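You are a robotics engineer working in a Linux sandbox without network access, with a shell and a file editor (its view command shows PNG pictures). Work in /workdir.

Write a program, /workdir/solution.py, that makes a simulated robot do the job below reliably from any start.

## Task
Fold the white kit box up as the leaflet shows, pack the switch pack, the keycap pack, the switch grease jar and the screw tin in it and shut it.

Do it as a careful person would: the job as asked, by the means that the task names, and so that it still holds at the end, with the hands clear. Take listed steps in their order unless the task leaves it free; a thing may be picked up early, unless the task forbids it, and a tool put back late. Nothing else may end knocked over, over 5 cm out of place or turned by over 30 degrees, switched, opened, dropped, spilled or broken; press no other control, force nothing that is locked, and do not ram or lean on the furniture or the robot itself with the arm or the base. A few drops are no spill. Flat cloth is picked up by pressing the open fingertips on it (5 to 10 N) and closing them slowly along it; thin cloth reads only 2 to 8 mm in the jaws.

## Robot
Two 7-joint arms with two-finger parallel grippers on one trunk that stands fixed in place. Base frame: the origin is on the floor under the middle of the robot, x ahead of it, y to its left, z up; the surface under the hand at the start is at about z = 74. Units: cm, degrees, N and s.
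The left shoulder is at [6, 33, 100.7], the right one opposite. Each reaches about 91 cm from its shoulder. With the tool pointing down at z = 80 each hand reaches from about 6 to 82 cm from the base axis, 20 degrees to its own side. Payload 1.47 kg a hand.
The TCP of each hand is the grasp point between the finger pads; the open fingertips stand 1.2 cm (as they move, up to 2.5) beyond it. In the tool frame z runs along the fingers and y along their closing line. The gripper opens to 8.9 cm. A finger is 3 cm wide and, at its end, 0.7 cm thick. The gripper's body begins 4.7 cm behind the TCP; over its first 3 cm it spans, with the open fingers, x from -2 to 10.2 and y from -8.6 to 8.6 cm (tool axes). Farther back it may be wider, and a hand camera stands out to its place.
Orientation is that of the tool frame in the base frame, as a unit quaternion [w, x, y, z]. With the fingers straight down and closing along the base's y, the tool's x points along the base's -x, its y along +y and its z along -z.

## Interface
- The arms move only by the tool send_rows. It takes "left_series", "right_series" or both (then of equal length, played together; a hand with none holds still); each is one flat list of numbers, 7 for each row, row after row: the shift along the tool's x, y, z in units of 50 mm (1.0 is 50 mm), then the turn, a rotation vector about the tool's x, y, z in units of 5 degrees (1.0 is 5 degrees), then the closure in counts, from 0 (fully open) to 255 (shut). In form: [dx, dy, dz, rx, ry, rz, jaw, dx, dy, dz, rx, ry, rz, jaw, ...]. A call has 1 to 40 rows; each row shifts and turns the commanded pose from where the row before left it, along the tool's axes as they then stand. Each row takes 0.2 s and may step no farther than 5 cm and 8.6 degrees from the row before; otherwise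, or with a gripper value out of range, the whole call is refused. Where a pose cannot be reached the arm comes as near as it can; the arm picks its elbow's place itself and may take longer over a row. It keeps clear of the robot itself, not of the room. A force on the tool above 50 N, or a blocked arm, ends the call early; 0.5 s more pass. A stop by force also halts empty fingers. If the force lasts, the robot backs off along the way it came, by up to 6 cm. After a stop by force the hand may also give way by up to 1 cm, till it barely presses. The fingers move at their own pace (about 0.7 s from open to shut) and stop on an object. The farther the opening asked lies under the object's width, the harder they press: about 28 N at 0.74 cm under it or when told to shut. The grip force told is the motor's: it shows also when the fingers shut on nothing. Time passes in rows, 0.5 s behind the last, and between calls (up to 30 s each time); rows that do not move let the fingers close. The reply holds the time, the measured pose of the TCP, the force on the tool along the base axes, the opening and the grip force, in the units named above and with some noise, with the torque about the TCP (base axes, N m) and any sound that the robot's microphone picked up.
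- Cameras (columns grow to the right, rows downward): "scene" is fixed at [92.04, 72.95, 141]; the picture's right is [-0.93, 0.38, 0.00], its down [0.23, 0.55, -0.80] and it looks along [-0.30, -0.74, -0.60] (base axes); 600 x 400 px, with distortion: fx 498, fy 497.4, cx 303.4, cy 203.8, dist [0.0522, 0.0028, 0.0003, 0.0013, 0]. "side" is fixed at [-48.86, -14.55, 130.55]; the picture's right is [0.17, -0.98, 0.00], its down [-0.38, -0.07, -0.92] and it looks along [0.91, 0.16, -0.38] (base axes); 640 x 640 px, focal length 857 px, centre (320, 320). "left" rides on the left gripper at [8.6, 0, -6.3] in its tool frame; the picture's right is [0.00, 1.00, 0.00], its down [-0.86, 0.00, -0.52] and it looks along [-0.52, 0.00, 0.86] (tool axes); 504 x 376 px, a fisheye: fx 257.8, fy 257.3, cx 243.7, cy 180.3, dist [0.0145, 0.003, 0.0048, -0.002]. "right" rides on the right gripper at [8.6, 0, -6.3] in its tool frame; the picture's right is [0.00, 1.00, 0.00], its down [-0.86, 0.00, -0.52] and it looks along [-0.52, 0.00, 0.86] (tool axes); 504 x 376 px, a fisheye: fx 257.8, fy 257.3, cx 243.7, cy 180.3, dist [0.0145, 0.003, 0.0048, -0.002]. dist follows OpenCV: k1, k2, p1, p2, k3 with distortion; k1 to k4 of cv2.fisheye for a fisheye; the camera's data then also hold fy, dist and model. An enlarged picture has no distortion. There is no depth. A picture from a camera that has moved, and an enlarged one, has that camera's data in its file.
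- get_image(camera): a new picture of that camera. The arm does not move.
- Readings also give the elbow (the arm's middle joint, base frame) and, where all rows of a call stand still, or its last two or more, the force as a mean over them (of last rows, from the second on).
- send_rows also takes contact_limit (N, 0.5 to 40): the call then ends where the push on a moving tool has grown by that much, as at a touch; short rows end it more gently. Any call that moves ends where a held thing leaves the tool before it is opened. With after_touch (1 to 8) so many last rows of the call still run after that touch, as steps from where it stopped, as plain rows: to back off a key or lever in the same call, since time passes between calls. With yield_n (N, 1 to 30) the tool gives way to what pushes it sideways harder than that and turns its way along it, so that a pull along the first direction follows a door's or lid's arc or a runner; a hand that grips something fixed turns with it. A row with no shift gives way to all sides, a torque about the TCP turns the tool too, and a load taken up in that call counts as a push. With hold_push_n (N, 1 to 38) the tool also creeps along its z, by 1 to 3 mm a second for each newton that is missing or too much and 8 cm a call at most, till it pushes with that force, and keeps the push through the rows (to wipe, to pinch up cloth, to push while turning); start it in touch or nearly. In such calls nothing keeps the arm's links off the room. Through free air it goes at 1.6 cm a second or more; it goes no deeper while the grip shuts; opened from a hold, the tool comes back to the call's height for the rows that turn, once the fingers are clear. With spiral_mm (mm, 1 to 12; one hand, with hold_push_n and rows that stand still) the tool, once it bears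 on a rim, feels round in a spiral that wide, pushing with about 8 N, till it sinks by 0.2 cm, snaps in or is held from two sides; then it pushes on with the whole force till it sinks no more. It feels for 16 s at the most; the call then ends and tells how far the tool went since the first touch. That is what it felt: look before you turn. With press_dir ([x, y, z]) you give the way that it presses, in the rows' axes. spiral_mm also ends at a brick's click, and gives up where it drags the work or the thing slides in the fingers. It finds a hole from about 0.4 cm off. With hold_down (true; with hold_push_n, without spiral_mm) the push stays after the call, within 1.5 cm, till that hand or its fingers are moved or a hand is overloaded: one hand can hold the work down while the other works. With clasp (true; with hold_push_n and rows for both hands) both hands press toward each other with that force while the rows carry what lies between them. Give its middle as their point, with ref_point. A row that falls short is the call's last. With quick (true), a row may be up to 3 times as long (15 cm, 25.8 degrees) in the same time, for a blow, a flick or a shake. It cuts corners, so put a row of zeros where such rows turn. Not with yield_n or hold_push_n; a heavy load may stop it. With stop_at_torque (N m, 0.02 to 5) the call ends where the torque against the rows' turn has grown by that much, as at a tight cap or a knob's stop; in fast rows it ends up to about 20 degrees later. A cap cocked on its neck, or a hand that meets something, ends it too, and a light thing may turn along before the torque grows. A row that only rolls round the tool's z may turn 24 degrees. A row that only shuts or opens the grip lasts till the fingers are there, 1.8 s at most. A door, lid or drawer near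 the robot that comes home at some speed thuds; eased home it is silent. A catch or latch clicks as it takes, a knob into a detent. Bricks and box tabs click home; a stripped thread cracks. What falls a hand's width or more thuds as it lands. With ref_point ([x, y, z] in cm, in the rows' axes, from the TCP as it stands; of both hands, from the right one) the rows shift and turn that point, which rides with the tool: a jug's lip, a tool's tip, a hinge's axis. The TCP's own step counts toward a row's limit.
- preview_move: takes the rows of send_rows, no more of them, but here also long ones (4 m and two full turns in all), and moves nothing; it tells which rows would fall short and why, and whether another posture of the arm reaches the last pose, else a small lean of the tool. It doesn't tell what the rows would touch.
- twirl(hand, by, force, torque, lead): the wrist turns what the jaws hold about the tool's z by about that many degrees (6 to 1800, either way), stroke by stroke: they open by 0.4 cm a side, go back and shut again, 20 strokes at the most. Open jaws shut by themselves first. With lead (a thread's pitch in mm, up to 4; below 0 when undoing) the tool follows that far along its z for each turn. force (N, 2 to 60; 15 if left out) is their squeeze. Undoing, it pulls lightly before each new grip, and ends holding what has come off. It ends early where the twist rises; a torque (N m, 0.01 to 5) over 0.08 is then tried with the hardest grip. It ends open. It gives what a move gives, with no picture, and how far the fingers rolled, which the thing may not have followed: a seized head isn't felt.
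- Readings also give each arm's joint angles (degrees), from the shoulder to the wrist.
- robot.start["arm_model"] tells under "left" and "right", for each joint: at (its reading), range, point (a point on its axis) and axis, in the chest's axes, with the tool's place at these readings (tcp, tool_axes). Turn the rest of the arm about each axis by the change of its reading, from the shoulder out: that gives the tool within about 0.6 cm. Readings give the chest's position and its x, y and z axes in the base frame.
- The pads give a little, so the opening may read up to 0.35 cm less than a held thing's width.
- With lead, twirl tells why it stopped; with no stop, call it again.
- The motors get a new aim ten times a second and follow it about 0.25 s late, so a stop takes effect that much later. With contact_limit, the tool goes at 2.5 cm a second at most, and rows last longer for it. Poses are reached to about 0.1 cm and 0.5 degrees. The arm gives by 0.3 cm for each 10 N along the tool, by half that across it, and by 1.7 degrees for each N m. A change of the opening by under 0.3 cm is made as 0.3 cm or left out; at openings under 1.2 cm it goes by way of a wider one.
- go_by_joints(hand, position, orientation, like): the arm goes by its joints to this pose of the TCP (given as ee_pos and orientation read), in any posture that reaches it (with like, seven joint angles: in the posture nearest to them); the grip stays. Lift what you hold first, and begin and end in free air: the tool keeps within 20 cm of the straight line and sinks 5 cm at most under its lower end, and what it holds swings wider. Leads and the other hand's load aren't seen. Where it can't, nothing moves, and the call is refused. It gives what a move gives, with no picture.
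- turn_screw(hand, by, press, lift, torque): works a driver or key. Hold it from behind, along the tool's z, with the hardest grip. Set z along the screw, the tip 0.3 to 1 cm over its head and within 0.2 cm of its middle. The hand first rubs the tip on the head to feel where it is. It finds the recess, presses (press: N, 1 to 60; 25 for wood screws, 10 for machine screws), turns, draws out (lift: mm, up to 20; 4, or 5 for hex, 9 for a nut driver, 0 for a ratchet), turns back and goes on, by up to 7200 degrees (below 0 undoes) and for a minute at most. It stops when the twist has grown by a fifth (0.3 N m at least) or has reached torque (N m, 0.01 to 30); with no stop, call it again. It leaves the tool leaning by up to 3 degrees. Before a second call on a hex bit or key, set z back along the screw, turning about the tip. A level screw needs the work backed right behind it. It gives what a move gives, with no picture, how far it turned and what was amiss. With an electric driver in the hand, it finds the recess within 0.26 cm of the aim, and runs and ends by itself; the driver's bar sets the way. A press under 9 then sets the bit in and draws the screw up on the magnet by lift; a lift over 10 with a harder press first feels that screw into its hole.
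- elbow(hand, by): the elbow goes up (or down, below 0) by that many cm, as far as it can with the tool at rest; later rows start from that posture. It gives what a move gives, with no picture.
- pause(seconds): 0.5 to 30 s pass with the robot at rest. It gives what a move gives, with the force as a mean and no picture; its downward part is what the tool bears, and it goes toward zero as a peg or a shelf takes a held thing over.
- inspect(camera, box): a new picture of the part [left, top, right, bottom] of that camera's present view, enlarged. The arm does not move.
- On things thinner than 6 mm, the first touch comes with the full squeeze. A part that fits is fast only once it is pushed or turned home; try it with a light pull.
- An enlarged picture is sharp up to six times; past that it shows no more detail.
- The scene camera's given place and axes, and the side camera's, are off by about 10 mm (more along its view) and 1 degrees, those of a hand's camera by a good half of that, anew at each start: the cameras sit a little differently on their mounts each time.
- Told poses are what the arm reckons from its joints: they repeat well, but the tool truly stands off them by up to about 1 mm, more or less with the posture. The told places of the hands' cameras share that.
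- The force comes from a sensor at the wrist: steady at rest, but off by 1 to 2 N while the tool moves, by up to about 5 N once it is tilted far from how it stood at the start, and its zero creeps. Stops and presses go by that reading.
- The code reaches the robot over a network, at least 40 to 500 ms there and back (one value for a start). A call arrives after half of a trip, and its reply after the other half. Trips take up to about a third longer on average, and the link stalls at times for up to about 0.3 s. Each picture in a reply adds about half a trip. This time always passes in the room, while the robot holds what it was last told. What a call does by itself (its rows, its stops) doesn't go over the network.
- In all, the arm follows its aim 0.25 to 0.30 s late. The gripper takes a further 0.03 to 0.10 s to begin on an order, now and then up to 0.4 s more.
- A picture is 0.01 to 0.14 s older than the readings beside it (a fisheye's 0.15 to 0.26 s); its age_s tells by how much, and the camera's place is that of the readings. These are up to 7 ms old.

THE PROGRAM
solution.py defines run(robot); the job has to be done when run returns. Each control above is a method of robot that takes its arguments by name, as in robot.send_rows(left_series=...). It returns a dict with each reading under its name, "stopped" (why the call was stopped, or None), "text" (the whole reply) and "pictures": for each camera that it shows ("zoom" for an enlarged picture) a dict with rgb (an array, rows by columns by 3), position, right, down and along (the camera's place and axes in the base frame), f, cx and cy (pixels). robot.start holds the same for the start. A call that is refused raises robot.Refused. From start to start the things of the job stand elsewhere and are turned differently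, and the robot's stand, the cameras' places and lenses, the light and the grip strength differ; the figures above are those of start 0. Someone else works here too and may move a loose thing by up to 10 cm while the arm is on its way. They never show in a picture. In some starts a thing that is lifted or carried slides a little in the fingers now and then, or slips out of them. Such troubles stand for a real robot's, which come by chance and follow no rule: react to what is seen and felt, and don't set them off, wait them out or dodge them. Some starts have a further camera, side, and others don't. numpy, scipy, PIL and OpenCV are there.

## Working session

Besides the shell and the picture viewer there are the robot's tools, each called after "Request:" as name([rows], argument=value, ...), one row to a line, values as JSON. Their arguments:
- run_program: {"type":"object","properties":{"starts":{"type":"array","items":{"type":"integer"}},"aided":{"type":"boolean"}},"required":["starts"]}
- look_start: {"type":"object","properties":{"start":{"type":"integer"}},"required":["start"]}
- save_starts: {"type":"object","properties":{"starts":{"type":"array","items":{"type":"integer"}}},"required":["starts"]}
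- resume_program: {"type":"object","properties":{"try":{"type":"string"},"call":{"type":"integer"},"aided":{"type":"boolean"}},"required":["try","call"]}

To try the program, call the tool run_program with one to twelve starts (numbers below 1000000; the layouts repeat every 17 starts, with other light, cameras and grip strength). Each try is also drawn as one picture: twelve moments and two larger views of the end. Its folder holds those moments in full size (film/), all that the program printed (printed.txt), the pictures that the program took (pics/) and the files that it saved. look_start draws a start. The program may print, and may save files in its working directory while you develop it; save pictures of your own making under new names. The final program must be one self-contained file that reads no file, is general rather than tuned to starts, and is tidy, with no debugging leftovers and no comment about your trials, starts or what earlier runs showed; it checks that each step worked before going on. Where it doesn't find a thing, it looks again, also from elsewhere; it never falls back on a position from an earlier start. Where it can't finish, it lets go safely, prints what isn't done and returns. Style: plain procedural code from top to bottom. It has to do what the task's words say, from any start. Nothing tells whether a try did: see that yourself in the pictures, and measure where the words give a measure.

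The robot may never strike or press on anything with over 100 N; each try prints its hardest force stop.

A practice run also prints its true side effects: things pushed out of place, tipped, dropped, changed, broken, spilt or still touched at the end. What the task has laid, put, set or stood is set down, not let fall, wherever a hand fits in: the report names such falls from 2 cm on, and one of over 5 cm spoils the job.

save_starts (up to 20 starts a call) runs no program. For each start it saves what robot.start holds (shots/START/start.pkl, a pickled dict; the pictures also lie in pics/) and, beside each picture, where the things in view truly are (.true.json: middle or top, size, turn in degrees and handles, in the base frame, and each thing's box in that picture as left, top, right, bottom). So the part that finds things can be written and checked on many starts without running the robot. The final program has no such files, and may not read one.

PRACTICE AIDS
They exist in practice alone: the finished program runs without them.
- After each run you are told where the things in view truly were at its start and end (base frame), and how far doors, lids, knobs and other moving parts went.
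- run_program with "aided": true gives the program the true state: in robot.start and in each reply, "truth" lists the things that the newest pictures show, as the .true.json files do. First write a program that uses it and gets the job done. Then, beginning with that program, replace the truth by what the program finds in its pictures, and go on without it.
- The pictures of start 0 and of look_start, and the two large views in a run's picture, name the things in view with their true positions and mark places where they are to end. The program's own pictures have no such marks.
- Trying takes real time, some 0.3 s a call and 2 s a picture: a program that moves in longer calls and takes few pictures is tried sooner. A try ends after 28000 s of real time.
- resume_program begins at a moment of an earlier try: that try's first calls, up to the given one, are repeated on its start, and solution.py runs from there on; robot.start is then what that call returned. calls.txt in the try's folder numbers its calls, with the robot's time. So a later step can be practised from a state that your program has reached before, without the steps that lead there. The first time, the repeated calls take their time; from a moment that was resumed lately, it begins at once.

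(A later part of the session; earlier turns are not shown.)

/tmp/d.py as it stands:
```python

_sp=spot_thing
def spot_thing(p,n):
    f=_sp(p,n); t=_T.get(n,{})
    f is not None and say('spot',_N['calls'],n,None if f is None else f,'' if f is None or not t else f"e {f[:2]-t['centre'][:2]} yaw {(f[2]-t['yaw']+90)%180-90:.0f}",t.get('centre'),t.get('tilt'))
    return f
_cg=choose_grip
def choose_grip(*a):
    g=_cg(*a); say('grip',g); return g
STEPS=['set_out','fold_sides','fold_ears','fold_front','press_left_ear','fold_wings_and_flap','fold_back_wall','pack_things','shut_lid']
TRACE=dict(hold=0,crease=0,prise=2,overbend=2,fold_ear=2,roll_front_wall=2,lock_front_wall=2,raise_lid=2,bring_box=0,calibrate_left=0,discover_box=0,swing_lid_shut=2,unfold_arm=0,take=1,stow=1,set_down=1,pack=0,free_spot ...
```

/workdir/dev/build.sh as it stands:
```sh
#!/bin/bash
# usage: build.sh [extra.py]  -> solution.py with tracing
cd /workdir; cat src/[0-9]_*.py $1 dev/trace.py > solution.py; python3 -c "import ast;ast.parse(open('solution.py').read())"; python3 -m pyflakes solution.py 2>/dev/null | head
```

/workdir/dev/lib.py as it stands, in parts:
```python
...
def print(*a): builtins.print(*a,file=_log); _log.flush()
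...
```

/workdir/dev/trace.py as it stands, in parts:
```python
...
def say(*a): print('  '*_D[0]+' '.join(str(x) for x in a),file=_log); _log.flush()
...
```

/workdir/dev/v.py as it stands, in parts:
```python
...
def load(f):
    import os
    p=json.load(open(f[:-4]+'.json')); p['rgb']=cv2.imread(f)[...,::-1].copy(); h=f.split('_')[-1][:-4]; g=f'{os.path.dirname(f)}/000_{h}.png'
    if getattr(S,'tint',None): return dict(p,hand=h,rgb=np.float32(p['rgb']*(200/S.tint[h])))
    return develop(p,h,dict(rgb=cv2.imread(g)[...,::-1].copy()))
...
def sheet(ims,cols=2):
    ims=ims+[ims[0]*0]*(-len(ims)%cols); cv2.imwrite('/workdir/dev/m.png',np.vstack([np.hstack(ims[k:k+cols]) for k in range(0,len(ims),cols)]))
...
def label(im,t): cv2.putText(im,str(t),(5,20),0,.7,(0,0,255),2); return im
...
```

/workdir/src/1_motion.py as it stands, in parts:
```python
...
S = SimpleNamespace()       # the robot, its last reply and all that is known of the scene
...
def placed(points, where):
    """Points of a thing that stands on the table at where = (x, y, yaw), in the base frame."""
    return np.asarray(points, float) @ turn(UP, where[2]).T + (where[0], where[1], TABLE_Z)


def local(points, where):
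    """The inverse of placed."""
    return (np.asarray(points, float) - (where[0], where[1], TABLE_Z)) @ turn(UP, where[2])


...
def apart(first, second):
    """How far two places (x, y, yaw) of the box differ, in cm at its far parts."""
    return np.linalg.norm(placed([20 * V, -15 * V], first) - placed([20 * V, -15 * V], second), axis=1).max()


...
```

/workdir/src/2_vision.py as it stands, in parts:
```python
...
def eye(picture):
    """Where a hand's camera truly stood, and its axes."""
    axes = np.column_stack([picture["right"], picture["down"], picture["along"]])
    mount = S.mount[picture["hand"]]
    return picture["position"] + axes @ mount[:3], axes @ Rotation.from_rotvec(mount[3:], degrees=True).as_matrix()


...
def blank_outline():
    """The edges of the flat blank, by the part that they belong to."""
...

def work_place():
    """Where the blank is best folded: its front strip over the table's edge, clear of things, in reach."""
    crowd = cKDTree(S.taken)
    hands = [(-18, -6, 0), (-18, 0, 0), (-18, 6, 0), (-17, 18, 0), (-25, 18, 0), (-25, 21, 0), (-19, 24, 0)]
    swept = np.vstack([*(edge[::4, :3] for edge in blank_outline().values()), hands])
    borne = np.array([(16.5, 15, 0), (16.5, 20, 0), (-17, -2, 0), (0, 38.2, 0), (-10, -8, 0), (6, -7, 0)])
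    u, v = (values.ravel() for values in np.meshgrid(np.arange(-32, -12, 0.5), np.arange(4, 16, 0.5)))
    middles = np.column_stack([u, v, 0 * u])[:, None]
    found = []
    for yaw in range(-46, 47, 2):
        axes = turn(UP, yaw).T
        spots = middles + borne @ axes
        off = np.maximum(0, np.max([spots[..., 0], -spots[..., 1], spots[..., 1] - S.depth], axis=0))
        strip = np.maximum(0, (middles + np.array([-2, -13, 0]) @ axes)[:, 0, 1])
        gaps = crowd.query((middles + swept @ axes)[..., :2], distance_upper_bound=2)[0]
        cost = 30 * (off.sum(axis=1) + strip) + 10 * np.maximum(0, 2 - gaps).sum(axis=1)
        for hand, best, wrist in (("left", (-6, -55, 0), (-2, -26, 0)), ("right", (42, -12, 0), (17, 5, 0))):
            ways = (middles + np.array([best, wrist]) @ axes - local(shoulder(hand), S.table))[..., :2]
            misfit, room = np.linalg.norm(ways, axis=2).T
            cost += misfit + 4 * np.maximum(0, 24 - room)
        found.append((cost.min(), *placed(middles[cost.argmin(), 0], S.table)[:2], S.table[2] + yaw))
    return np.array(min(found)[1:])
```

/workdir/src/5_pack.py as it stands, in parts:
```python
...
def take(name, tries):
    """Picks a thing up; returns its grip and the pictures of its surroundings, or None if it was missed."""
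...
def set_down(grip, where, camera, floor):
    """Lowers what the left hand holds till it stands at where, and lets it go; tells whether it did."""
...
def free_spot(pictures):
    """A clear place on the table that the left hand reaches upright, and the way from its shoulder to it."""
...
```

```bash
cd /workdir; cat > /tmp/a.py <<'E'
exec(open('/workdir/dev/v.py').read())
import os,re
best={}
for f in sorted(glob.glob('/workdir/runs/0[67]*/state1.pkl')):
    k=int(re.search(r'start(\d+)',f)[1]); d=pickle.load(open(f,'rb'))
    if 'taken' in d and 'depth' in d: best.setdefault(k%17,[]).append((f,d))
leaf={}
for f in glob.glob('/workdir/shots/*/pics/*.true.json'):
    k=int(f.split('/')[3])%17; t=json.load(open(f)); t=t if isinstance(t,list) else t.get('things',t)
    for x in t:
        if 'leaflet' in x['name']: leaf[k]=x
pickle.dump((best,leaf),open('/tmp/lay.pkl','wb'))
print(leaf[13])
ims=[]
for k in sorted(best):
    f,d=best[k][-1]; vars(S).update(d)
    L=local(leaf[k]['centre'],S.table); w=local((*S.work[:2],74),S.table); c=local(placed((-26,17.7,0),S.work),S.table)
    print(k,f[14:26],'depth %.1f'%S.depth,'leaf',L[:2].round(1),'right edge %.1f'%(L[0]+max(leaf[k]['size'])/2),'work',w[:2].round(1),round(S.work[2]-S.table[2]),'cam',c[:2].round(1))
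    im=np.zeros((180,240,3),'u1')
    for u,v in S.taken: cv2.circle(im,(int(240+3*u),int(180-3*v)),1,(200,200,200),-1)
    for u,v,_ in local(placed(np.vstack(list(blank_outline().values()))[:,:3],S.work),S.table): cv2.circle(im,(int(240+3*u),int(180-3*v)),0,(0,255,0),-1)
    cv2.circle(im,(int(240+3*c[0]),int(180-3*c[1])),3,(0,0,255),-1); cv2.rectangle(im,(0,0),(239,179),(255,0,0))
    ims.append(label(im,k))
sheet(ims,6)
E
python /tmp/a.py
```

```text
{'name': 'kit box leaflet', 'centre': [68.5, 20.9, 87.3], 'size': [42.0, 19.3, 26.5], 'yaw': -89.0, 'tilt': 0, 'foot_top_z': [74.0, 100.5], 'box': [55, 177, 372, 367]}Traceback (most recent call last):
  File "/tmp/a.py", line 17, in <module>
    L=local(leaf[k]['centre'],S.table); w=local((*S.work[:2],74),S.table); c=local(placed((-26,17.7,0),S.work),S.table)
            ~~~~^^^
KeyError: 0
```

View /workdir/dev/m.png

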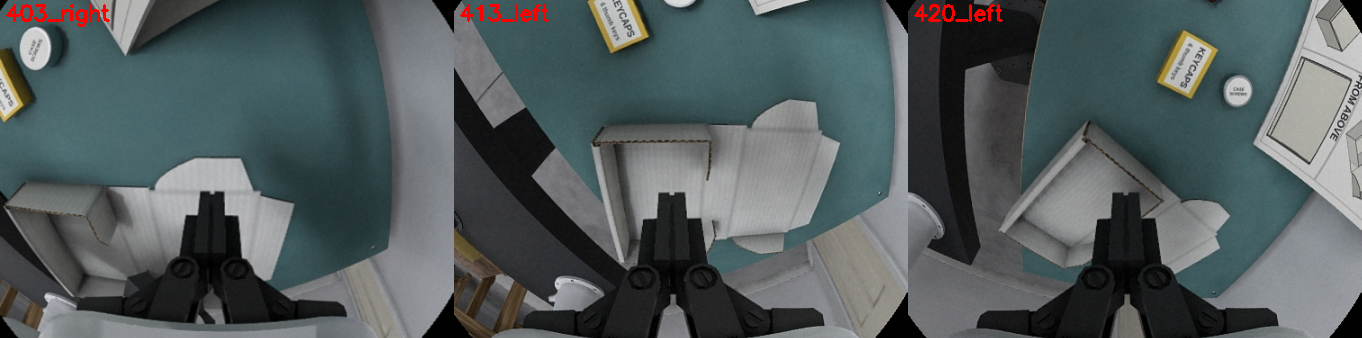

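```bash
cd /workdir; sed -i "s/L=local(leaf\[k\]\['centre'\],S.table)/L=local(leaf.get(k,dict(centre=[0,0,0]))['centre'],S.table)/; s/max(leaf\[k\]\['size'\])\/2/21/" /tmp/a.py; python /tmp/a.py | tail -18
```

```text
{'name': 'kit box leaflet', 'centre': [68.5, 20.9, 87.3], 'size': [42.0, 19.3, 26.5], 'yaw': -89.0, 'tilt': 0, 'foot_top_z': [74.0, 100.5], 'box': [55, 177, 372, 367]}
0 070_start34/ depth 48.1 leaf [  9.1 -24.9] right edge 30.1 work [-15.   9.] 6 cam [-42.7  23.9]
1 066_start1/s depth 48.1 leaf [  9.4 -35. ] right edge 30.4 work [-15.   9.] 6 cam [-42.7  23.9]
2 069_start19/ depth 47.7 leaf [  9.5 -30.2] right edge 30.5 work [-16.5   9. ] 6 cam [-44.2  23.9]
3 071_start20/ depth 48.1 leaf [ -0.9 -29.7] right edge 20.1 work [-19.   9.] 6 cam [-46.7  23.9]
4 067_start21/ depth 48.1 leaf [  4. -20.] right edge 25.0 work [-15.5  10. ] 4 cam [-42.7  25.8]
5 070_start39/ depth 47.7 leaf [  4.7 -35.4] right edge 25.7 work [-14.5  10. ] 12 cam [-43.6  21.9]
6 071_start23/ depth 47.9 leaf [ -0.7 -25.1] right edge 20.3 work [-19.    9.5] -2 cam [-44.4  28.1]
7 069_start41/ depth 47.7 leaf [  4.  -25.2] right edge 25.0 work [-17.   9.] 6 cam [-44.7  23.9]
8 071_start25/ depth 47.7 leaf [ -6.1 -35.1] right edge 14.9 work [-21.5   7.5] -4 cam [-46.2  27. ]
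9 070_start43/ depth 48.1 leaf [  9.4 -29.9] right edge 30.4 work [-15.   9.] 6 cam [-42.7  23.9]
10 075_start112 depth 48.1 leaf [  9.3 -30. ] right edge 30.3 work [-17.5   9. ] 6 cam [-45.2  23.9]
11 075_start419 depth 47.7 leaf [  9.1 -20.2] right edge 30.1 work [-13.5  10. ] 10 cam [-42.2  22.9]
12 075_start114 depth 47.7 leaf [  9.2 -25.1] right edge 30.2 work [-14.5   9.5] 8 cam [-42.7  23.4]
13 075_start217 depth 48.0 leaf [-61.3  38.5] right edge -40.3 work [-25.   9.] -28 cam [-39.6  36.8]
14 070_start31/ depth 48.1 leaf [  9.6 -30.1] right edge 30.6 work [-15.5   9. ] 4 cam [-42.7  24.8]
15 069_start66/ depth 47.7 leaf [  9.5 -30.1] right edge 30.5 work [-16.    9.5] 8 cam [-44.2  23.4]
16 071_start50/ depth 47.7 leaf [  9.1 -20. ] right edge 30.1 work [-16.  10.] 12 cam [-45.1  21.9]
```

View /workdir/dev/m.png

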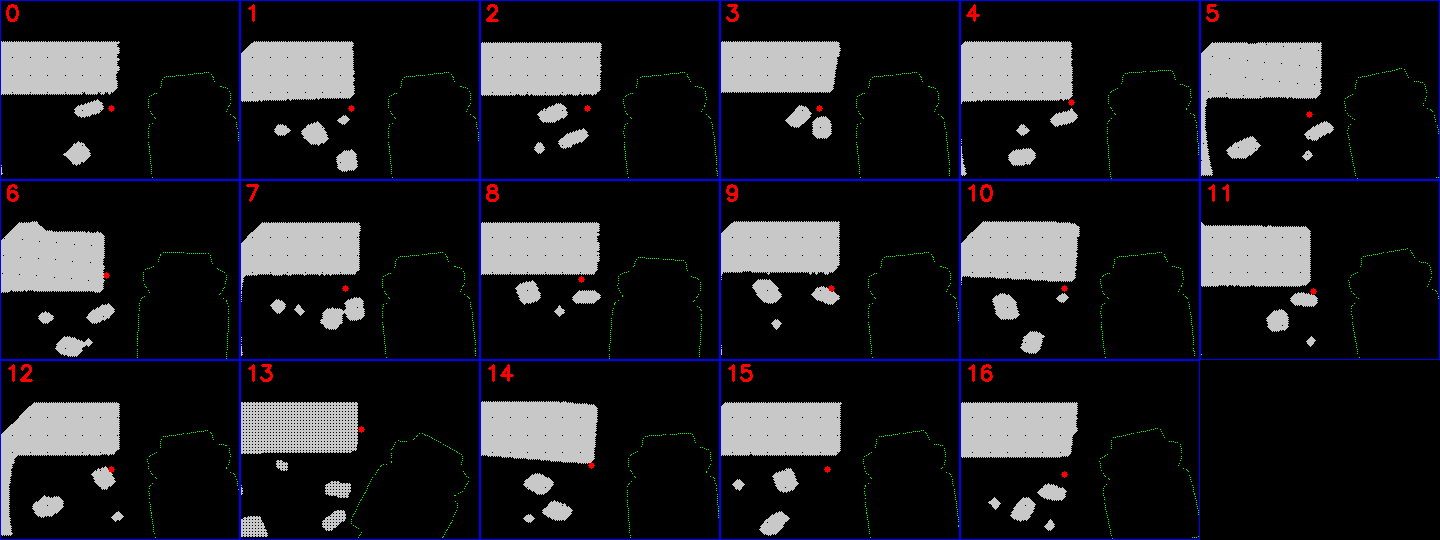

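```bash
cd /workdir; cat > /tmp/a2.py <<'E'
exec(open('/workdir/dev/v.py').read())
best,leaf=pickle.load(open('/tmp/lay.pkl','rb'))
src=open('/workdir/src/2_vision.py').read(); src=src[src.index('def work_place'):]
fs=[]
for new in ('(-25, 18, 0), (-25, 21, 0)','(-27, 17, 0), (-27, 20, 0)','(-26.5, 16, 0), (-26.5, 18, 0), (-26.5, 20, 0)'):
    exec(src.replace('(-25, 18, 0), (-25, 21, 0)',new)); fs.append(work_place)
for k in sorted(best):
  for f,d in best[k][-(4 if k==13 else 1):]:
    vars(S).update(d); out=[]
    for fn in fs:
        W=fn(); w=local((*W[:2],74),S.table); c=local(placed([(-26,17.7,0),(16.5,20,0),(0,38.2,0)],W),S.table)
        out.append(f"({w[0]:.1f},{w[1]:.1f},{W[2]-S.table[2]:.0f})"+(f" cam{c[0,:2].round(1)} rw{c[1,0]:.1f} fl{c[2,0]:.1f}" if k in(6,13) else ''))
    print(k,' | '.join(out))
E
python /tmp/a2.py
```

```text
0 (-15.0,9.0,6) | (-15.0,10.0,6) | (-15.5,9.5,6)
1 (-15.0,9.0,6) | (-18.0,9.5,8) | (-15.0,9.0,6)
2 (-16.5,9.0,6) | (-15.5,9.0,4) | (-16.0,9.0,4)
3 (-19.0,9.0,6) | (-20.0,8.5,2) | (-20.0,8.5,2)
4 (-15.5,10.0,4) | (-21.0,10.0,10) | (-22.0,10.5,10)
5 (-14.5,10.0,12) | (-15.5,9.5,8) | (-15.5,9.5,8)
6 (-19.0,9.5,-2) cam[-44.4  28.1] rw-1.8 fl-17.7 | (-18.5,9.5,-6) cam[-42.5  29.8] rw0.0 fl-14.5 | (-18.0,9.5,-4) cam[-42.7  29. ] rw-0.1 fl-15.3
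7 (-17.0,9.0,6) | (-18.0,9.0,4) | (-18.0,9.0,4)
8 (-21.5,7.5,-4) | (-20.0,8.0,0) | (-20.5,7.5,-4)
9 (-15.0,9.0,6) | (-15.5,9.0,4) | (-16.0,8.5,2)
10 (-17.5,9.0,6) | (-16.5,8.5,2) | (-13.0,10.0,12)
11 (-13.5,10.0,10) | (-21.5,11.0,16) | (-21.5,11.0,16)
12 (-14.5,9.5,8) | (-15.0,9.5,6) | (-15.5,9.5,4)
13 (-25.0,9.0,-28) cam[-39.6  36.8] rw-1.0 fl-7.1 | (-25.0,9.5,-34) cam[-36.7  38.7] rw-0.1 fl-3.6 | (-25.0,9.5,-34) cam[-36.7  38.7] rw-0.1 fl-3.6
13 (-25.0,9.5,-34) cam[-36.7  38.7] rw-0.1 fl-3.6 | (-25.0,9.5,-34) cam[-36.7  38.7] rw-0.1 fl-3.6 | (-25.0,9.5,-34) cam[-36.7  38.7] rw-0.1 fl-3.6
13 (-25.0,9.0,-28) cam[-39.6  36.8] rw-1.0 fl-7.1 | (-25.0,9.5,-34) cam[-36.7  38.7] rw-0.1 fl-3.6 | (-25.0,9.5,-34) cam[-36.7  38.7] rw-0.1 fl-3.6
13 (-25.0,9.0,-28) cam[-39.6  36.8] rw-1.0 fl-7.1 | (-25.0,9.5,-34) cam[-36.7  38.7] rw-0.1 fl-3.6 | (-25.0,9.5,-34) cam[-36.7  38.7] rw-0.1 fl-3.6
14 (-15.5,9.0,4) | (-16.5,10.0,12) | (-16.5,10.0,12)
15 (-16.0,9.5,8) | (-16.5,9.0,6) | (-16.5,9.0,6)
16 (-16.0,10.0,12) | (-16.0,10.0,12) | (-16.0,10.0,12)
```

```bash
cd /workdir; python - <<'E'
def sub(f,a,b):
    s=open(f).read(); assert s.count(a)==1,(f,a); open(f,'w').write(s.replace(a,b))
f='src/2_vision.py'
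sub(f,'''    crowd = cKDTree(S.taken)
''','''    crowd, by_wall = cKDTree(S.taken), cKDTree(S.taken[S.taken[:, 1] > S.depth - 15])
    camera = np.array([(-27, 17, 0), (-27, 20, 0)])     # passes over low things, but not over what leans on the wall
''')
sub(f,'''        gaps = crowd.query((middles + swept @ axes)[..., :2], distance_upper_bound=2)[0]
''','''        gaps = np.hstack([things.query((middles + points @ axes)[..., :2], distance_upper_bound=2)[0]
                          for things, points in ((crowd, swept), (by_wall, camera))])
''')
E
cat > /tmp/a2.py <<'E'
exec(open('/workdir/dev/v.py').read())
best,leaf=pickle.load(open('/tmp/lay.pkl','rb'))
for k in sorted(best):
  for f,d in best[k][-(4 if k==13 else 1):]:
    vars(S).update(d); W=work_place()
    if apart(W,S.work)>.1 or k==13: print(k,f[14:26],S.work,W,local((*W[:2],74),S.table),W[2]-S.table[2],open(f[:-10]+'log.txt').read().strip().split('\n')[-1][:150])
S.taken=np.zeros((0,2)); print(work_place())
E
python /tmp/a2.py
cat > /tmp/e.py <<'E'
exec(open('/tmp/d.py').read())
E
cp /tmp/d.py /tmp/e.py; cat >> /tmp/e.py <<'E'
_s2=spot_thing
def spot_thing(p,n):
    if getattr(S,'blind',0):
        pos=local(eye(p)[0],S.table)
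        if pos[2]<23 or pos[1]>14: return None
    return _s2(p,n)
def blind():
    S.blind=1
    for name in ('screw tin','switch grease jar','keycap pack'):
        try:
            t=take(name,1); say('taken',name,t and t[0])
            if t: say('set',set_down(t[0],free_spot(t[1]),U,0))
        except Stuck as e: say('Stuck',e)
STEPS=['set_out','bring_box','calibrate_left','blind']
E
dev/build.sh /tmp/e.py
```

```text
13 067_start30/ [  39.19  -15.32 -118.  ] [  39.69  -15.32 -124.  ] [-25.    9.5   0. ] -34.0 END {'calls': 142, 'pics': 31} t 252.5 real 408
13 070_start30/ [  39.83  -15.88 -123.19] [  39.83  -15.88 -123.19] [-25.    9.5   0. ] -34.0 END {'calls': 498, 'pics': 87} t 1017.8 real 2047 bw=87 fw=89 iw=97 lbe~89 lfe=90 llw=88 ls~90 l=92 lf=88 rbe~90 rfe=90 rlw=88 rs~90 wt=82
13 071_start30/ [  39.19  -15.31 -118.  ] [  39.69  -15.31 -124.  ] [-25.    9.5   0. ] -34.0 END {'calls': 277, 'pics': 47} t 564.0 real 924 fw=89 iw=97 lbe=67 lfe=90 ls=89 rbe=67 rfe~90 rs=89 wt=82
13 075_start217 [  39.04  -15.42 -118.  ] [  39.54  -15.42 -124.  ] [-25.    9.5   0. ] -34.0 END {'calls': 441, 'pics': 77} t 850.2 real 1413 fw=90 iw=97 lbe=89 lfe=90 ls=89 rbe=67 rfe~90 rlw=86 rs~89 wt=82
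[  38.98   -3.52 -123.  ]
```

Request:
run_program(starts=[217,419,101,100], aided=true)

```text
start 217: the program ran to its end; ended at 109 s after 66 calls; force stops 0; side effects: none; picture: runs/077_start217/film.png
truly, at the start (base frame, cm): white kit box middle [43.1, -17.9, 74.1], turned -80.0 degrees; switch pack middle [36.7, 7.1, 74.9], turned 129.0 degrees; white kit box inside top [43.3, -17.9, 74.3], turned -80.0 degrees; keycap pack middle [46.4, 5.8, 74.8], turned -97.0 degrees; switch grease jar middle [53.8, 22.8, 75.0], turned 82.0 degrees; screw tin middle [53.0, 5.3, 74.8], turned 20.0 degrees; kit box leaflet middle [68.5, 20.9, 87.3], turned -89.0 degrees; white kit box back wall middle [51.5, -16.3, 74.1], turned to -0.0 degrees (shut 90.0, open 0.0); white kit box left side middle [40.8, -5.5, 74.1], turned to 0.0 degrees (shut 90.0, open 0.0); white kit box front wall middle [34.6, -19.5, 74.1], turned to -0.0 degrees (shut 90.0, open 0.0); white kit box left back ear middle [49.2, -4.0, 74.1], turned to 0.0 degrees (shut 90.0, open 0.0); white kit box wall top middle [32.0, -19.9, 74.1], turned to -0.0 degrees (shut 90.0, open 0.0); white kit box left front ear middle [32.2, -7.1, 74.1], turned to -0.0 degrees (shut 90.0, open 0.0); white kit box right side middle [45.4, -30.3, 74.1], turned to 0.0 degrees (shut 90.0, open 0.0); white kit box inner wall middle [29.3, -20.4, 74.1], turned to -0.0 degrees (shut 90.0, open 0.0); white kit box lid middle [59.4, -14.9, 74.1], turned to -0.0 degrees (shut 90.0, open 0.0)
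truly, at the end (base frame, cm): white kit box middle [43.1, -17.9, 74.1], turned -80.0 degrees; switch pack middle [36.7, 7.1, 74.9], turned 129.0 degrees; white kit box inside top [43.3, -17.9, 74.3], turned -80.0 degrees; keycap pack middle [46.4, 5.8, 74.8], turned -97.0 degrees; switch grease jar middle [53.8, 22.8, 75.0], turned 82.0 degrees; screw tin middle [53.0, 5.3, 74.8], turned 20.0 degrees; white kit box right lid wing middle [61.8, -26.1, 74.1], turned to 0.0 degrees (shut 90.0, open 0.0); white kit box right back ear middle [53.7, -28.7, 74.1], turned to 0.0 degrees (shut 90.0, open 0.0); kit box leaflet middle [68.5, 20.9, 87.3], turned -89.0 degrees; white kit box lid middle [59.4, -14.9, 74.1], turned to -0.0 degrees (shut 90.0, open 0.0); white kit box right side middle [45.4, -30.3, 74.1], turned to 0.0 degrees (shut 90.0, open 0.0); white kit box lid flap middle [66.9, -13.5, 74.1], turned to 0.0 degrees (shut 90.0, open 0.0); white kit box back wall middle [51.5, -16.3, 74.1], turned to -0.0 degrees (shut 90.0, open 0.0); white kit box right front ear middle [36.8, -31.8, 74.1], turned to -0.0 degrees (shut 90.0, open 0.0); white kit box left back ear middle [49.2, -4.0, 74.1], turned to 0.0 degrees (shut 90.0, open 0.0); white kit box left lid wing middle [57.6, -3.6, 74.1], turned to 0.0 degrees (shut 90.0, open 0.0)
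truly, parts that move: white kit box back wall turns from 90 (shut) to 0 (open) degrees: -0 at the start, -0 to -0 on the way, -0 at the end; white kit box left side turns from 90 (shut) to 0 (open) degrees: 0 at the start, 0 to 0 on the way, 0 at the end; white kit box front wall turns from 90 (shut) to 0 (open) degrees: -0 at the start, -0 to -0 on the way, -0 at the end; white kit box left back ear turns from 90 (shut) to 0 (open) degrees: 0 at the start, 0 to 0 on the way, 0 at the end; white kit box wall top turns from 90 (shut) to 0 (open) degrees: -0 at the start, -0 to -0 on the way, -0 at the end; white kit box left front ear turns from 90 (shut) to 0 (open) degrees: -0 at the start, -0 to -0 on the way, -0 at the end; white kit box right side turns from 90 (shut) to 0 (open) degrees: 0 at the start, 0 to 0 on the way, 0 at the end; white kit box inner wall turns from 90 (shut) to 0 (open) degrees: -0 at the start, -0 to -0 on the way, -0 at the end

start 419: the program ran to its end; ended at 107 s after 67 calls; force stops 0; side effects: none; picture: runs/077_start419/film.png
truly, at the start (base frame, cm): white kit box middle [52.7, -7.2, 74.1], turned -139.0 degrees; switch pack middle [65.8, 9.1, 74.9], turned -143.0 degrees; white kit box inside top [52.8, -7.3, 74.3], turned -139.0 degrees; keycap pack middle [67.2, 19.9, 74.8], turned -39.0 degrees; switch grease jar middle [60.6, 12.9, 75.0], turned -80.0 degrees; screw tin middle [54.8, 16.1, 74.8], turned -49.0 degrees; white kit box right side middle [43.2, -15.4, 74.1], turned to 0.0 degrees (shut 90.0, open 0.0); white kit box right front ear middle [37.5, -8.8, 74.1], turned to -0.0 degrees (shut 90.0, open 0.0); white kit box front wall middle [47.1, -0.7, 74.1], turned to -0.0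 degrees (shut 90.0, open 0.0); white kit box wall top middle [45.3, 1.4, 74.1], turned to -0.0 degrees (shut 90.0, open 0.0); white kit box inner wall middle [43.6, 3.4, 74.1], turned to -0.0 degrees (shut 90.0, open 0.0); white kit box right back ear middle [48.8, -21.9, 74.1], turned to 0.0 degrees (shut 90.0, open 0.0); white kit box back wall middle [58.3, -13.7, 74.1], turned to -0.0 degrees (shut 90.0, open 0.0); white kit box left side middle [62.2, 1.0, 74.1], turned to 0.0 degrees (shut 90.0, open 0.0); white kit box left front ear middle [56.5, 7.6, 74.1], turned to -0.0 degrees (shut 90.0, open 0.0); white kit box right lid wing middle [55.1, -27.5, 74.1], turned to 0.0 degrees (shut 90.0, open 0.0)
truly, at the end (base frame, cm): white kit box middle [52.7, -7.2, 74.1], turned -139.0 degrees; switch pack middle [65.8, 9.1, 74.9], turned -143.0 degrees; white kit box inside top [52.8, -7.3, 74.3], turned -139.0 degrees; keycap pack middle [67.2, 19.9, 74.8], turned -39.0 degrees; switch grease jar middle [60.6, 12.9, 75.0], turned -80.0 degrees; screw tin middle [54.8, 16.1, 74.8], turned -49.0 degrees; white kit box right lid wing middle [55.1, -27.5, 74.1], turned to 0.0 degrees (shut 90.0, open 0.0); white kit box right back ear middle [48.8, -21.9, 74.1], turned to 0.0 degrees (shut 90.0, open 0.0); white kit box right side middle [43.2, -15.4, 74.1], turned to 0.0 degrees (shut 90.0, open 0.0); white kit box lid middle [63.6, -19.8, 74.1], turned to -0.0 degrees (shut 90.0, open 0.0); white kit box back wall middle [58.3, -13.7, 74.1], turned to -0.0 degrees (shut 90.0, open 0.0); white kit box lid flap middle [68.6, -25.6, 74.1], turned to 0.0 degrees (shut 90.0, open 0.0); white kit box right front ear middle [37.5, -8.8, 74.1], turned to -0.0 degrees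 (shut 90.0, open 0.0); white kit box left front ear middle [56.5, 7.6, 74.1], turned to -0.0 degrees (shut 90.0, open 0.0); white kit box inner wall middle [43.6, 3.4, 74.1], turned to -0.0 degrees (shut 90.0, open 0.0); white kit box left lid wing middle [72.4, -12.5, 74.1], turned to 0.0 degrees (shut 90.0, open 0.0)
truly, parts that move: white kit box right side turns from 90 (shut) to 0 (open) degrees: 0 at the start, 0 to 0 on the way, 0 at the end; white kit box right front ear turns from 90 (shut) to 0 (open) degrees: -0 at the start, -0 to -0 on the way, -0 at the end; white kit box front wall turns from 90 (shut) to 0 (open) degrees: -0 at the start, -0 to -0 on the way, -0 at the end; white kit box wall top turns from 90 (shut) to 0 (open) degrees: -0 at the start, -0 to -0 on the way, -0 at the end; white kit box inner wall turns from 90 (shut) to 0 (open) degrees: -0 at the start, -0 to -0 on the way, -0 at the end; white kit box right back ear turns from 90 (shut) to 0 (open) degrees: 0 at the start, 0 to 0 on the way, 0 at the end; white kit box back wall turns from 90 (shut) to 0 (open) degrees: -0 at the start, -0 to -0 on the way, -0 at the end; white kit box left side turns from 90 (shut) to 0 (open) degrees: 0 at the start, 0 to 0 on the way, 0 at the end

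start 101: the program ran to its end; ended at 113 s after 65 calls; force stops 0; side effects: none; picture: runs/077_start101/film.png
truly, at the start (base frame, cm): white kit box middle [49.4, 0.0, 74.1], turned -133.0 degrees; switch pack middle [65.7, 14.8, 74.9], turned -147.0 degrees; white kit box inside top [49.5, -0.1, 74.3], turned -133.0 degrees; keycap pack middle [68.5, 25.3, 74.8], turned -75.0 degrees; switch grease jar middle [74.6, 28.8, 75.0], turned 33.0 degrees; screw tin middle [58.6, 21.8, 74.8], turned -170.0 degrees; white kit box right side middle [40.9, -9.3, 74.1], turned to 0.0 degrees (shut 90.0, open 0.0); white kit box right front ear middle [34.5, -3.4, 74.1], turned to 0.0 degrees (shut 90.0, open 0.0); white kit box right back ear middle [47.2, -15.0, 74.1], turned to 0.0 degrees (shut 90.0, open 0.0); white kit box front wall middle [43.1, 5.8, 74.1], turned to -0.0 degrees (shut 90.0, open 0.0); white kit box wall top middle [41.0, 7.6, 74.1], turned to -0.0 degrees (shut 90.0, open 0.0); white kit box inner wall middle [39.1, 9.4, 74.1], turned to -0.0 degrees (shut 90.0, open 0.0); white kit box back wall middle [55.7, -5.8, 74.1], turned to -0.0 degrees (shut 90.0, open 0.0); white kit box right lid wing middle [54.1, -19.9, 74.1], turned to 0.0 degrees (shut 90.0, open 0.0); white kit box left front ear middle [51.4, 15.1, 74.1], turned to -0.0 degrees (shut 90.0, open 0.0); white kit box lid middle [61.6, -11.3, 74.1], turned to 0.0 degrees (shut 90.0, open 0.0)
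truly, at the end (base frame, cm): white kit box middle [49.4, 0.0, 74.1], turned -133.0 degrees; switch pack middle [65.7, 14.8, 74.9], turned -147.0 degrees; white kit box inside top [49.5, -0.1, 74.3], turned -133.0 degrees; keycap pack middle [68.5, 25.3, 74.8], turned -75.0 degrees; switch grease jar middle [74.6, 28.8, 75.0], turned 33.0 degrees; screw tin middle [58.6, 21.8, 74.8], turned -170.0 degrees; white kit box right lid wing middle [54.1, -19.9, 74.1], turned to 0.0 degrees (shut 90.0, open 0.0); white kit box right back ear middle [47.2, -15.0, 74.1], turned to 0.0 degrees (shut 90.0, open 0.0); white kit box lid middle [61.6, -11.3, 74.1], turned to 0.0 degrees (shut 90.0, open 0.0); white kit box right side middle [40.9, -9.3, 74.1], turned to 0.0 degrees (shut 90.0, open 0.0); white kit box lid flap middle [67.3, -16.4, 74.1], turned to 0.0 degrees (shut 90.0, open 0.0); white kit box back wall middle [55.7, -5.8, 74.1], turned to -0.0 degrees (shut 90.0, open 0.0); white kit box right front ear middle [34.5, -3.4, 74.1], turned to 0.0 degrees (shut 90.0, open 0.0); white kit box left lid wing middle [69.6, -3.0, 74.1], turned to -0.0 degrees (shut 90.0, open 0.0); white kit box front wall middle [43.1, 5.8, 74.1], turned to -0.0 degrees (shut 90.0, open 0.0); white kit box left back ear middle [64.1, 3.5, 74.1], turned to 0.0 degrees (shut 90.0, open 0.0)
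truly, parts that move: white kit box right side turns from 90 (shut) to 0 (open) degrees: 0 at the start, 0 to 0 on the way, 0 at the end; white kit box right front ear turns from 90 (shut) to 0 (open) degrees: 0 at the start, 0 to 0 on the way, 0 at the end; white kit box right back ear turns from 90 (shut) to 0 (open) degrees: 0 at the start, 0 to 0 on the way, 0 at the end; white kit box front wall turns from 90 (shut) to 0 (open) degrees: -0 at the start, -0 to -0 on the way, -0 at the end; white kit box wall top turns from 90 (shut) to 0 (open) degrees: -0 at the start, -0 to -0 on the way, -0 at the end; white kit box inner wall turns from 90 (shut) to 0 (open) degrees: -0 at the start, -0 to -0 on the way, -0 at the end; white kit box back wall turns from 90 (shut) to 0 (open) degrees: -0 at the start, -0 to -0 on the way, -0 at the end; white kit box right lid wing turns from 90 (shut) to 0 (open) degrees: 0 at the start, 0 to 0 on the way, 0 at the end

start 100: the program ran to its end; ended at 111 s after 68 calls; force stops 0; side effects: none; picture: runs/077_start100/film.png
truly, at the start (base frame, cm): white kit box middle [55.5, -7.6, 74.1], turned -157.0 degrees; switch pack middle [74.5, 23.6, 74.9], turned 94.0 degrees; white kit box inside top [55.6, -7.8, 74.3], turned -157.0 degrees; keycap pack middle [82.1, 11.1, 74.8], turned -25.0 degrees; switch grease jar middle [75.4, 7.6, 75.0], turned -103.0 degrees; screw tin middle [91.0, 22.0, 74.8], turned 138.0 degrees; white kit box right side middle [43.9, -12.6, 74.1], turned to 0.0 degrees (shut 90.0, open 0.0); white kit box right back ear middle [47.3, -20.4, 74.1], turned to 0.0 degrees (shut 90.0, open 0.0); white kit box right front ear middle [40.5, -4.6, 74.1], turned to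 -0.0 degrees (shut 90.0, open 0.0); white kit box inner wall middle [49.9, 5.2, 74.1], turned to -0.0 degrees (shut 90.0, open 0.0); white kit box back wall middle [58.9, -15.5, 74.1], turned to -0.0 degrees (shut 90.0, open 0.0); white kit box front wall middle [52.1, 0.3, 74.1], turned to -0.0 degrees (shut 90.0, open 0.0); white kit box wall top middle [51.0, 2.8, 74.1], turned to -0.0 degrees (shut 90.0, open 0.0); white kit box right lid wing middle [51.7, -27.7, 74.1], turned to 0.0 degrees (shut 90.0, open 0.0); white kit box lid middle [62.1, -22.9, 74.1], turned to -0.0 degrees (shut 90.0, open 0.0); white kit box left front ear middle [63.6, 5.4, 74.1], turned to -0.0 degrees (shut 90.0, open 0.0)
truly, at the end (base frame, cm): white kit box middle [55.5, -7.6, 74.1], turned -157.0 degrees; switch pack middle [74.5, 23.6, 74.9], turned 94.0 degrees; white kit box inside top [55.6, -7.8, 74.3], turned -157.0 degrees; keycap pack middle [82.1, 11.1, 74.8], turned -25.0 degrees; switch grease jar middle [75.4, 7.6, 75.0], turned -103.0 degrees; screw tin middle [91.0, 22.0, 74.8], turned 138.0 degrees; white kit box right lid wing middle [51.7, -27.7, 74.1], turned to 0.0 degrees (shut 90.0, open 0.0); white kit box right back ear middle [47.3, -20.4, 74.1], turned to 0.0 degrees (shut 90.0, open 0.0); white kit box lid middle [62.1, -22.9, 74.1], turned to -0.0 degrees (shut 90.0, open 0.0); white kit box right side middle [43.9, -12.6, 74.1], turned to 0.0 degrees (shut 90.0, open 0.0); white kit box lid flap middle [65.1, -29.9, 74.1], turned to 0.0 degrees (shut 90.0, open 0.0); white kit box back wall middle [58.9, -15.5, 74.1], turned to -0.0 degrees (shut 90.0, open 0.0); white kit box inner wall middle [49.9, 5.2, 74.1], turned to -0.0 degrees (shut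 90.0, open 0.0); white kit box wall top middle [51.0, 2.8, 74.1], turned to -0.0 degrees (shut 90.0, open 0.0); white kit box front wall middle [52.1, 0.3, 74.1], turned to -0.0 degrees (shut 90.0, open 0.0); white kit box left front ear middle [63.6, 5.4, 74.1], turned to -0.0 degrees (shut 90.0, open 0.0)
truly, parts that move: white kit box right side turns from 90 (shut) to 0 (open) degrees: 0 at the start, 0 to 0 on the way, 0 at the end; white kit box right back ear turns from 90 (shut) to 0 (open) degrees: 0 at the start, 0 to 0 on the way, 0 at the end; white kit box right front ear turns from 90 (shut) to 0 (open) degrees: -0 at the start, -0 to -0 on the way, -0 at the end; white kit box inner wall turns from 90 (shut) to 0 (open) degrees: -0 at the start, -0 to -0 on the way, -0 at the end; white kit box back wall turns from 90 (shut) to 0 (open) degrees: -0 at the start, -0 to -0 on the way, -0 at the end; white kit box front wall turns from 90 (shut) to 0 (open) degrees: -0 at the start, -0 to -0 on the way, -0 at the end; white kit box wall top turns from 90 (shut) to 0 (open) degrees: -0 at the start, -0 to -0 on the way, -0 at the end; white kit box right lid wing turns from 90 (shut) to 0 (open) degrees: 0 at the start, 0 to 0 on the way, 0 at the end
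```

```bash
cd /workdir; cp /tmp/final.py solution.py; for d in runs/077*; do echo $d; grep -a "spot \|taken\|^set\|Stuck\|>>\|END\|Error" $d/log.txt | cut -c1-150; done
```

```text
runs/077_start100
    raise Stuck("the box could not be brought to the table's edge")
<run_path>.Stuck: the box could not be brought to the table's edge
END {'calls': 68, 'pics': 9} t 110.9 real 136 
runs/077_start101
    raise Stuck("the box could not be brought to the table's edge")
<run_path>.Stuck: the box could not be brought to the table's edge
END {'calls': 65, 'pics': 9} t 113.3 real 136 
runs/077_start217
    raise Stuck("the box could not be brought to the table's edge")
<run_path>.Stuck: the box could not be brought to the table's edge
END {'calls': 66, 'pics': 9} t 109.0 real 132 
runs/077_start419
    raise Stuck("the box could not be brought to the table's edge")
<run_path>.Stuck: the box could not be brought to the table's edge
END {'calls': 67, 'pics': 9} t 107.1 real 133 
```

```bash
cd /workdir; sed -i "s/STEPS=\['set_out','bring_box','calibrate_left','blind'\]/STEPS=['set_out','fold_sides','blind']/" /tmp/e.py; dev/build.sh /tmp/e.py
```

```text
(no output)
```

Request:
run_program(starts=[217,419,101], aided=true)

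```text
start 217: the program ran to its end; ended at 412 s after 210 calls; force stops 0; side effects: none; picture: runs/078_start217/film.png
truly, at the start (base frame, cm): white kit box middle [43.1, -17.9, 74.1], turned -80.0 degrees; switch pack middle [36.7, 7.1, 74.9], turned 129.0 degrees; white kit box inside top [43.3, -17.9, 74.3], turned -80.0 degrees; keycap pack middle [46.4, 5.8, 74.8], turned -97.0 degrees; switch grease jar middle [53.8, 22.8, 75.0], turned 82.0 degrees; screw tin middle [53.0, 5.3, 74.8], turned 20.0 degrees; kit box leaflet middle [68.5, 20.9, 87.3], turned -89.0 degrees; white kit box back wall middle [51.5, -16.3, 74.1], turned to -0.0 degrees (shut 90.0, open 0.0); white kit box left side middle [40.8, -5.5, 74.1], turned to 0.0 degrees (shut 90.0, open 0.0); white kit box front wall middle [34.6, -19.5, 74.1], turned to -0.0 degrees (shut 90.0, open 0.0); white kit box left back ear middle [49.2, -4.0, 74.1], turned to 0.0 degrees (shut 90.0, open 0.0); white kit box wall top middle [32.0, -19.9, 74.1], turned to -0.0 degrees (shut 90.0, open 0.0); white kit box left front ear middle [32.2, -7.1, 74.1], turned to -0.0 degrees (shut 90.0, open 0.0); white kit box right side middle [45.4, -30.3, 74.1], turned to 0.0 degrees (shut 90.0, open 0.0); white kit box inner wall middle [29.3, -20.4, 74.1], turned to -0.0 degrees (shut 90.0, open 0.0); white kit box lid middle [59.4, -14.9, 74.1], turned to -0.0 degrees (shut 90.0, open 0.0)
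truly, at the end (base frame, cm): white kit box middle [39.4, -15.5, 74.1], turned -124.0 degrees; switch pack middle [36.7, 7.1, 74.9], turned 129.0 degrees; white kit box inside top [39.6, -15.6, 74.3], turned -124.0 degrees; keycap pack middle [41.6, 8.9, 75.8], turned -121.0 degrees; switch grease jar middle [47.6, 21.6, 75.0], turned -27.0 degrees; screw tin middle [46.2, 15.3, 74.8], turned 176.0 degrees; white kit box right side middle [33.6, -24.3, 76.5], turned to 81.7 degrees (shut 90.0, open 0.0); white kit box right back ear middle [40.6, -29.0, 76.5], turned to -0.7 degrees (shut 90.0, open 0.0); white kit box right front ear middle [26.3, -19.4, 76.5], turned to -0.6 degrees (shut 90.0, open 0.0); white kit box back wall middle [46.6, -20.3, 74.1], turned to 0.0 degrees (shut 90.0, open 0.0); white kit box front wall middle [32.3, -10.8, 74.2], turned to 0.1 degrees (shut 90.0, open 0.0); white kit box wall top middle [30.0, -9.2, 74.2], turned to -0.0 degrees (shut 90.0, open 0.0); white kit box inner wall middle [27.8, -7.7, 74.2], turned to -0.0 degrees (shut 90.0, open 0.0); white kit box left side middle [45.3, -6.8, 76.5], turned to 81.5 degrees (shut 90.0, open 0.0); white kit box left front ear middle [38.1, -1.9, 76.5], turned to -1.0 degrees (shut 90.0, open 0.0); white kit box lid middle [53.2, -24.8, 74.2], turned to 0.1 degrees (shut 90.0, open 0.0)
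truly, parts that move: white kit box back wall turns from 90 (shut) to 0 (open) degrees: -0 at the start, -0.3 to 0.1 on the way, 0 at the end; white kit box left side turns from 90 (shut) to 0 (open) degrees: 0 at the start, 0 to 138.3 on the way, 81.5 at the end; white kit box front wall turns from 90 (shut) to 0 (open) degrees: -0 at the start, -0 to 0.1 on the way, 0.1 at the end; white kit box left back ear turns from 90 (shut) to 0 (open) degrees: 0 at the start, -7.8 to 0.1 on the way, -1.1 at the end; white kit box wall top turns from 90 (shut) to 0 (open) degrees: -0 at the start, -0 to -0 on the way, -0 at the end; white kit box left front ear turns from 90 (shut) to 0 (open) degrees: -0 at the start, -7.8 to 0.1 on the way, -1 at the end; white kit box right side turns from 90 (shut) to 0 (open) degrees: 0 at the start, 0 to 138.7 on the way, 81.7 at the end; white kit box inner wall turns from 90 (shut) to 0 (open) degrees: -0 at the start, -0 to -0 on the way, -0 at the end

start 419: the program ran to its end; ended at 375 s after 202 calls; force stops 0; side effects: none; picture: runs/078_start419/film.png
truly, at the start (base frame, cm): white kit box middle [52.7, -7.2, 74.1], turned -139.0 degrees; switch pack middle [65.8, 9.1, 74.9], turned -143.0 degrees; white kit box inside top [52.8, -7.3, 74.3], turned -139.0 degrees; keycap pack middle [67.2, 19.9, 74.8], turned -39.0 degrees; switch grease jar middle [60.6, 12.9, 75.0], turned -80.0 degrees; screw tin middle [54.8, 16.1, 74.8], turned -49.0 degrees; white kit box right side middle [43.2, -15.4, 74.1], turned to 0.0 degrees (shut 90.0, open 0.0); white kit box right front ear middle [37.5, -8.8, 74.1], turned to -0.0 degrees (shut 90.0, open 0.0); white kit box front wall middle [47.1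, -0.7, 74.1], turned to -0.0 degrees (shut 90.0, open 0.0); white kit box wall top middle [45.3, 1.4, 74.1], turned to -0.0 degrees (shut 90.0, open 0.0); white kit box inner wall middle [43.6, 3.4, 74.1], turned to -0.0 degrees (shut 90.0, open 0.0); white kit box right back ear middle [48.8, -21.9, 74.1], turned to 0.0 degrees (shut 90.0, open 0.0); white kit box back wall middle [58.3, -13.7, 74.1], turned to -0.0 degrees (shut 90.0, open 0.0); white kit box left side middle [62.2, 1.0, 74.1], turned to 0.0 degrees (shut 90.0, open 0.0); white kit box left front ear middle [56.5, 7.6, 74.1], turned to -0.0 degrees (shut 90.0, open 0.0); white kit box right lid wing middle [55.1, -27.5, 74.1], turned to 0.0 degrees (shut 90.0, open 0.0)
truly, at the end (base frame, cm): white kit box middle [37.2, -5.4, 74.1], turned -125.0 degrees; switch pack middle [65.8, 9.1, 74.9], turned -143.0 degrees; white kit box inside top [37.3, -5.5, 74.3], turned -125.0 degrees; keycap pack middle [58.0, 13.2, 74.8], turned -111.0 degrees; switch grease jar middle [50.6, 13.7, 75.0], turned -123.0 degrees; screw tin middle [58.6, 21.6, 74.8], turned -76.0 degrees; white kit box right side middle [31.2, -14.0, 76.5], turned to 81.8 degrees (shut 90.0, open 0.0); white kit box right back ear middle [38.1, -18.9, 76.5], turned to -0.7 degrees (shut 90.0, open 0.0); white kit box right front ear middle [24.0, -9.0, 76.5], turned to -0.7 degrees (shut 90.0, open 0.0); white kit box back wall middle [44.2, -10.3, 74.1], turned to 0.0 degrees (shut 90.0, open 0.0); white kit box front wall middle [30.2, -0.5, 74.2], turned to 0.1 degrees (shut 90.0, open 0.0); white kit box wall top middle [27.9, 1.1, 74.2], turned to 0.0 degrees (shut 90.0, open 0.0); white kit box inner wall middle [25.7, 2.7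, 74.2], turned to -0.0 degrees (shut 90.0, open 0.0); white kit box left side middle [43.2, 3.2, 76.5], turned to 82.0 degrees (shut 90.0, open 0.0); white kit box lid middle [50.8, -14.9, 74.2], turned to 0.1 degrees (shut 90.0, open 0.0); white kit box left back ear middle [50.2, -1.6, 76.5], turned to -0.9 degrees (shut 90.0, open 0.0)
truly, parts that move: white kit box right side turns from 90 (shut) to 0 (open) degrees: 0 at the start, 0 to 139 on the way, 81.8 at the end; white kit box right front ear turns from 90 (shut) to 0 (open) degrees: -0 at the start, -9.2 to -0 on the way, -0.7 at the end; white kit box front wall turns from 90 (shut) to 0 (open) degrees: -0 at the start, -0 to 0.3 on the way, 0.1 at the end; white kit box wall top turns from 90 (shut) to 0 (open) degrees: -0 at the start, -0 to -0 on the way, 0 at the end; white kit box inner wall turns from 90 (shut) to 0 (open) degrees: -0 at the start, -0 to -0 on the way, -0 at the end; white kit box right back ear turns from 90 (shut) to 0 (open) degrees: 0 at the start, -9.2 to 0.1 on the way, -0.7 at the end; white kit box back wall turns from 90 (shut) to 0 (open) degrees: -0 at the start, -0.4 to 0.1 on the way, 0 at the end; white kit box left side turns from 90 (shut) to 0 (open) degrees: 0 at the start, 0 to 139.2 on the way, 82 at the end

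start 101: the program ran to its end; ended at 398 s after 202 calls; force stops 0; side effects: none; picture: runs/078_start101/film.png
truly, at the start (base frame, cm): white kit box middle [49.4, 0.0, 74.1], turned -133.0 degrees; switch pack middle [65.7, 14.8, 74.9], turned -147.0 degrees; white kit box inside top [49.5, -0.1, 74.3], turned -133.0 degrees; keycap pack middle [68.5, 25.3, 74.8], turned -75.0 degrees; switch grease jar middle [74.6, 28.8, 75.0], turned 33.0 degrees; screw tin middle [58.6, 21.8, 74.8], turned -170.0 degrees; white kit box right side middle [40.9, -9.3, 74.1], turned to 0.0 degrees (shut 90.0, open 0.0); white kit box right front ear middle [34.5, -3.4, 74.1], turned to 0.0 degrees (shut 90.0, open 0.0); white kit box right back ear middle [47.2, -15.0, 74.1], turned to 0.0 degrees (shut 90.0, open 0.0); white kit box front wall middle [43.1, 5.8, 74.1], turned to -0.0 degrees (shut 90.0, open 0.0); white kit box wall top middle [41.0, 7.6, 74.1], turned to -0.0 degrees (shut 90.0, open 0.0); white kit box inner wall middle [39.1, 9.4, 74.1], turned to -0.0 degrees (shut 90.0, open 0.0); white kit box back wall middle [55.7, -5.8, 74.1], turned to -0.0 degrees (shut 90.0, open 0.0); white kit box right lid wing middle [54.1, -19.9, 74.1], turned to 0.0 degrees (shut 90.0, open 0.0); white kit box left front ear middle [51.4, 15.1, 74.1], turned to -0.0 degrees (shut 90.0, open 0.0); white kit box lid middle [61.6, -11.3, 74.1], turned to 0.0 degrees (shut 90.0, open 0.0)
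truly, at the end (base frame, cm): white kit box middle [38.8, -3.8, 74.1], turned -123.0 degrees; switch pack middle [65.7, 14.8, 74.9], turned -147.0 degrees; white kit box inside top [39.0, -3.9, 74.3], turned -123.0 degrees; keycap pack middle [71.7, 34.4, 74.8], turned -88.0 degrees; switch grease jar middle [58.9, 21.5, 75.0], turned 1.0 degrees; screw tin middle [55.5, 13.6, 74.8], turned 154.0 degrees; white kit box right side middle [33.1, -12.6, 76.5], turned to 82.2 degrees (shut 90.0, open 0.0); white kit box right back ear middle [40.2, -17.3, 76.5], turned to -0.8 degrees (shut 90.0, open 0.0); white kit box back wall middle [46.0, -8.5, 74.1], turned to 0.0 degrees (shut 90.0, open 0.0); white kit box right front ear middle [25.8, -7.8, 76.5], turned to -0.7 degrees (shut 90.0, open 0.0); white kit box front wall middle [31.7, 0.9, 74.2], turned to 0.1 degrees (shut 90.0, open 0.0); white kit box wall top middle [29.4, 2.4, 74.2], turned to -0.0 degrees (shut 90.0, open 0.0); white kit box left side middle [44.6, 5.0, 76.5], turned to 81.8 degrees (shut 90.0, open 0.0); white kit box inner wall middle [27.1, 3.9, 74.2], turned to -0.0 degrees (shut 90.0, open 0.0); white kit box lid middle [52.8, -12.9, 74.2], turned to 0.1 degrees (shut 90.0, open 0.0); white kit box left back ear middle [51.7, 0.4, 76.5], turned to -0.9 degrees (shut 90.0, open 0.0)
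truly, parts that move: white kit box right side turns from 90 (shut) to 0 (open) degrees: 0 at the start, 0 to 139.5 on the way, 82.2 at the end; white kit box right front ear turns from 90 (shut) to 0 (open) degrees: 0 at the start, -10.4 to 0 on the way, -0.7 at the end; white kit box right back ear turns from 90 (shut) to 0 (open) degrees: 0 at the start, -10.4 to 0 on the way, -0.8 at the end; white kit box front wall turns from 90 (shut) to 0 (open) degrees: -0 at the start, -0 to 0.3 on the way, 0.1 at the end; white kit box wall top turns from 90 (shut) to 0 (open) degrees: -0 at the start, -0 to -0 on the way, -0 at the end; white kit box inner wall turns from 90 (shut) to 0 (open) degrees: -0 at the start, -0 to -0 on the way, -0 at the end; white kit box back wall turns from 90 (shut) to 0 (open) degrees: -0 at the start, -0.3 to 0.1 on the way, 0 at the end; white kit box right lid wing turns from 90 (shut) to 0 (open) degrees: 0 at the start, 0 to 0 on the way, 0 at the end
```

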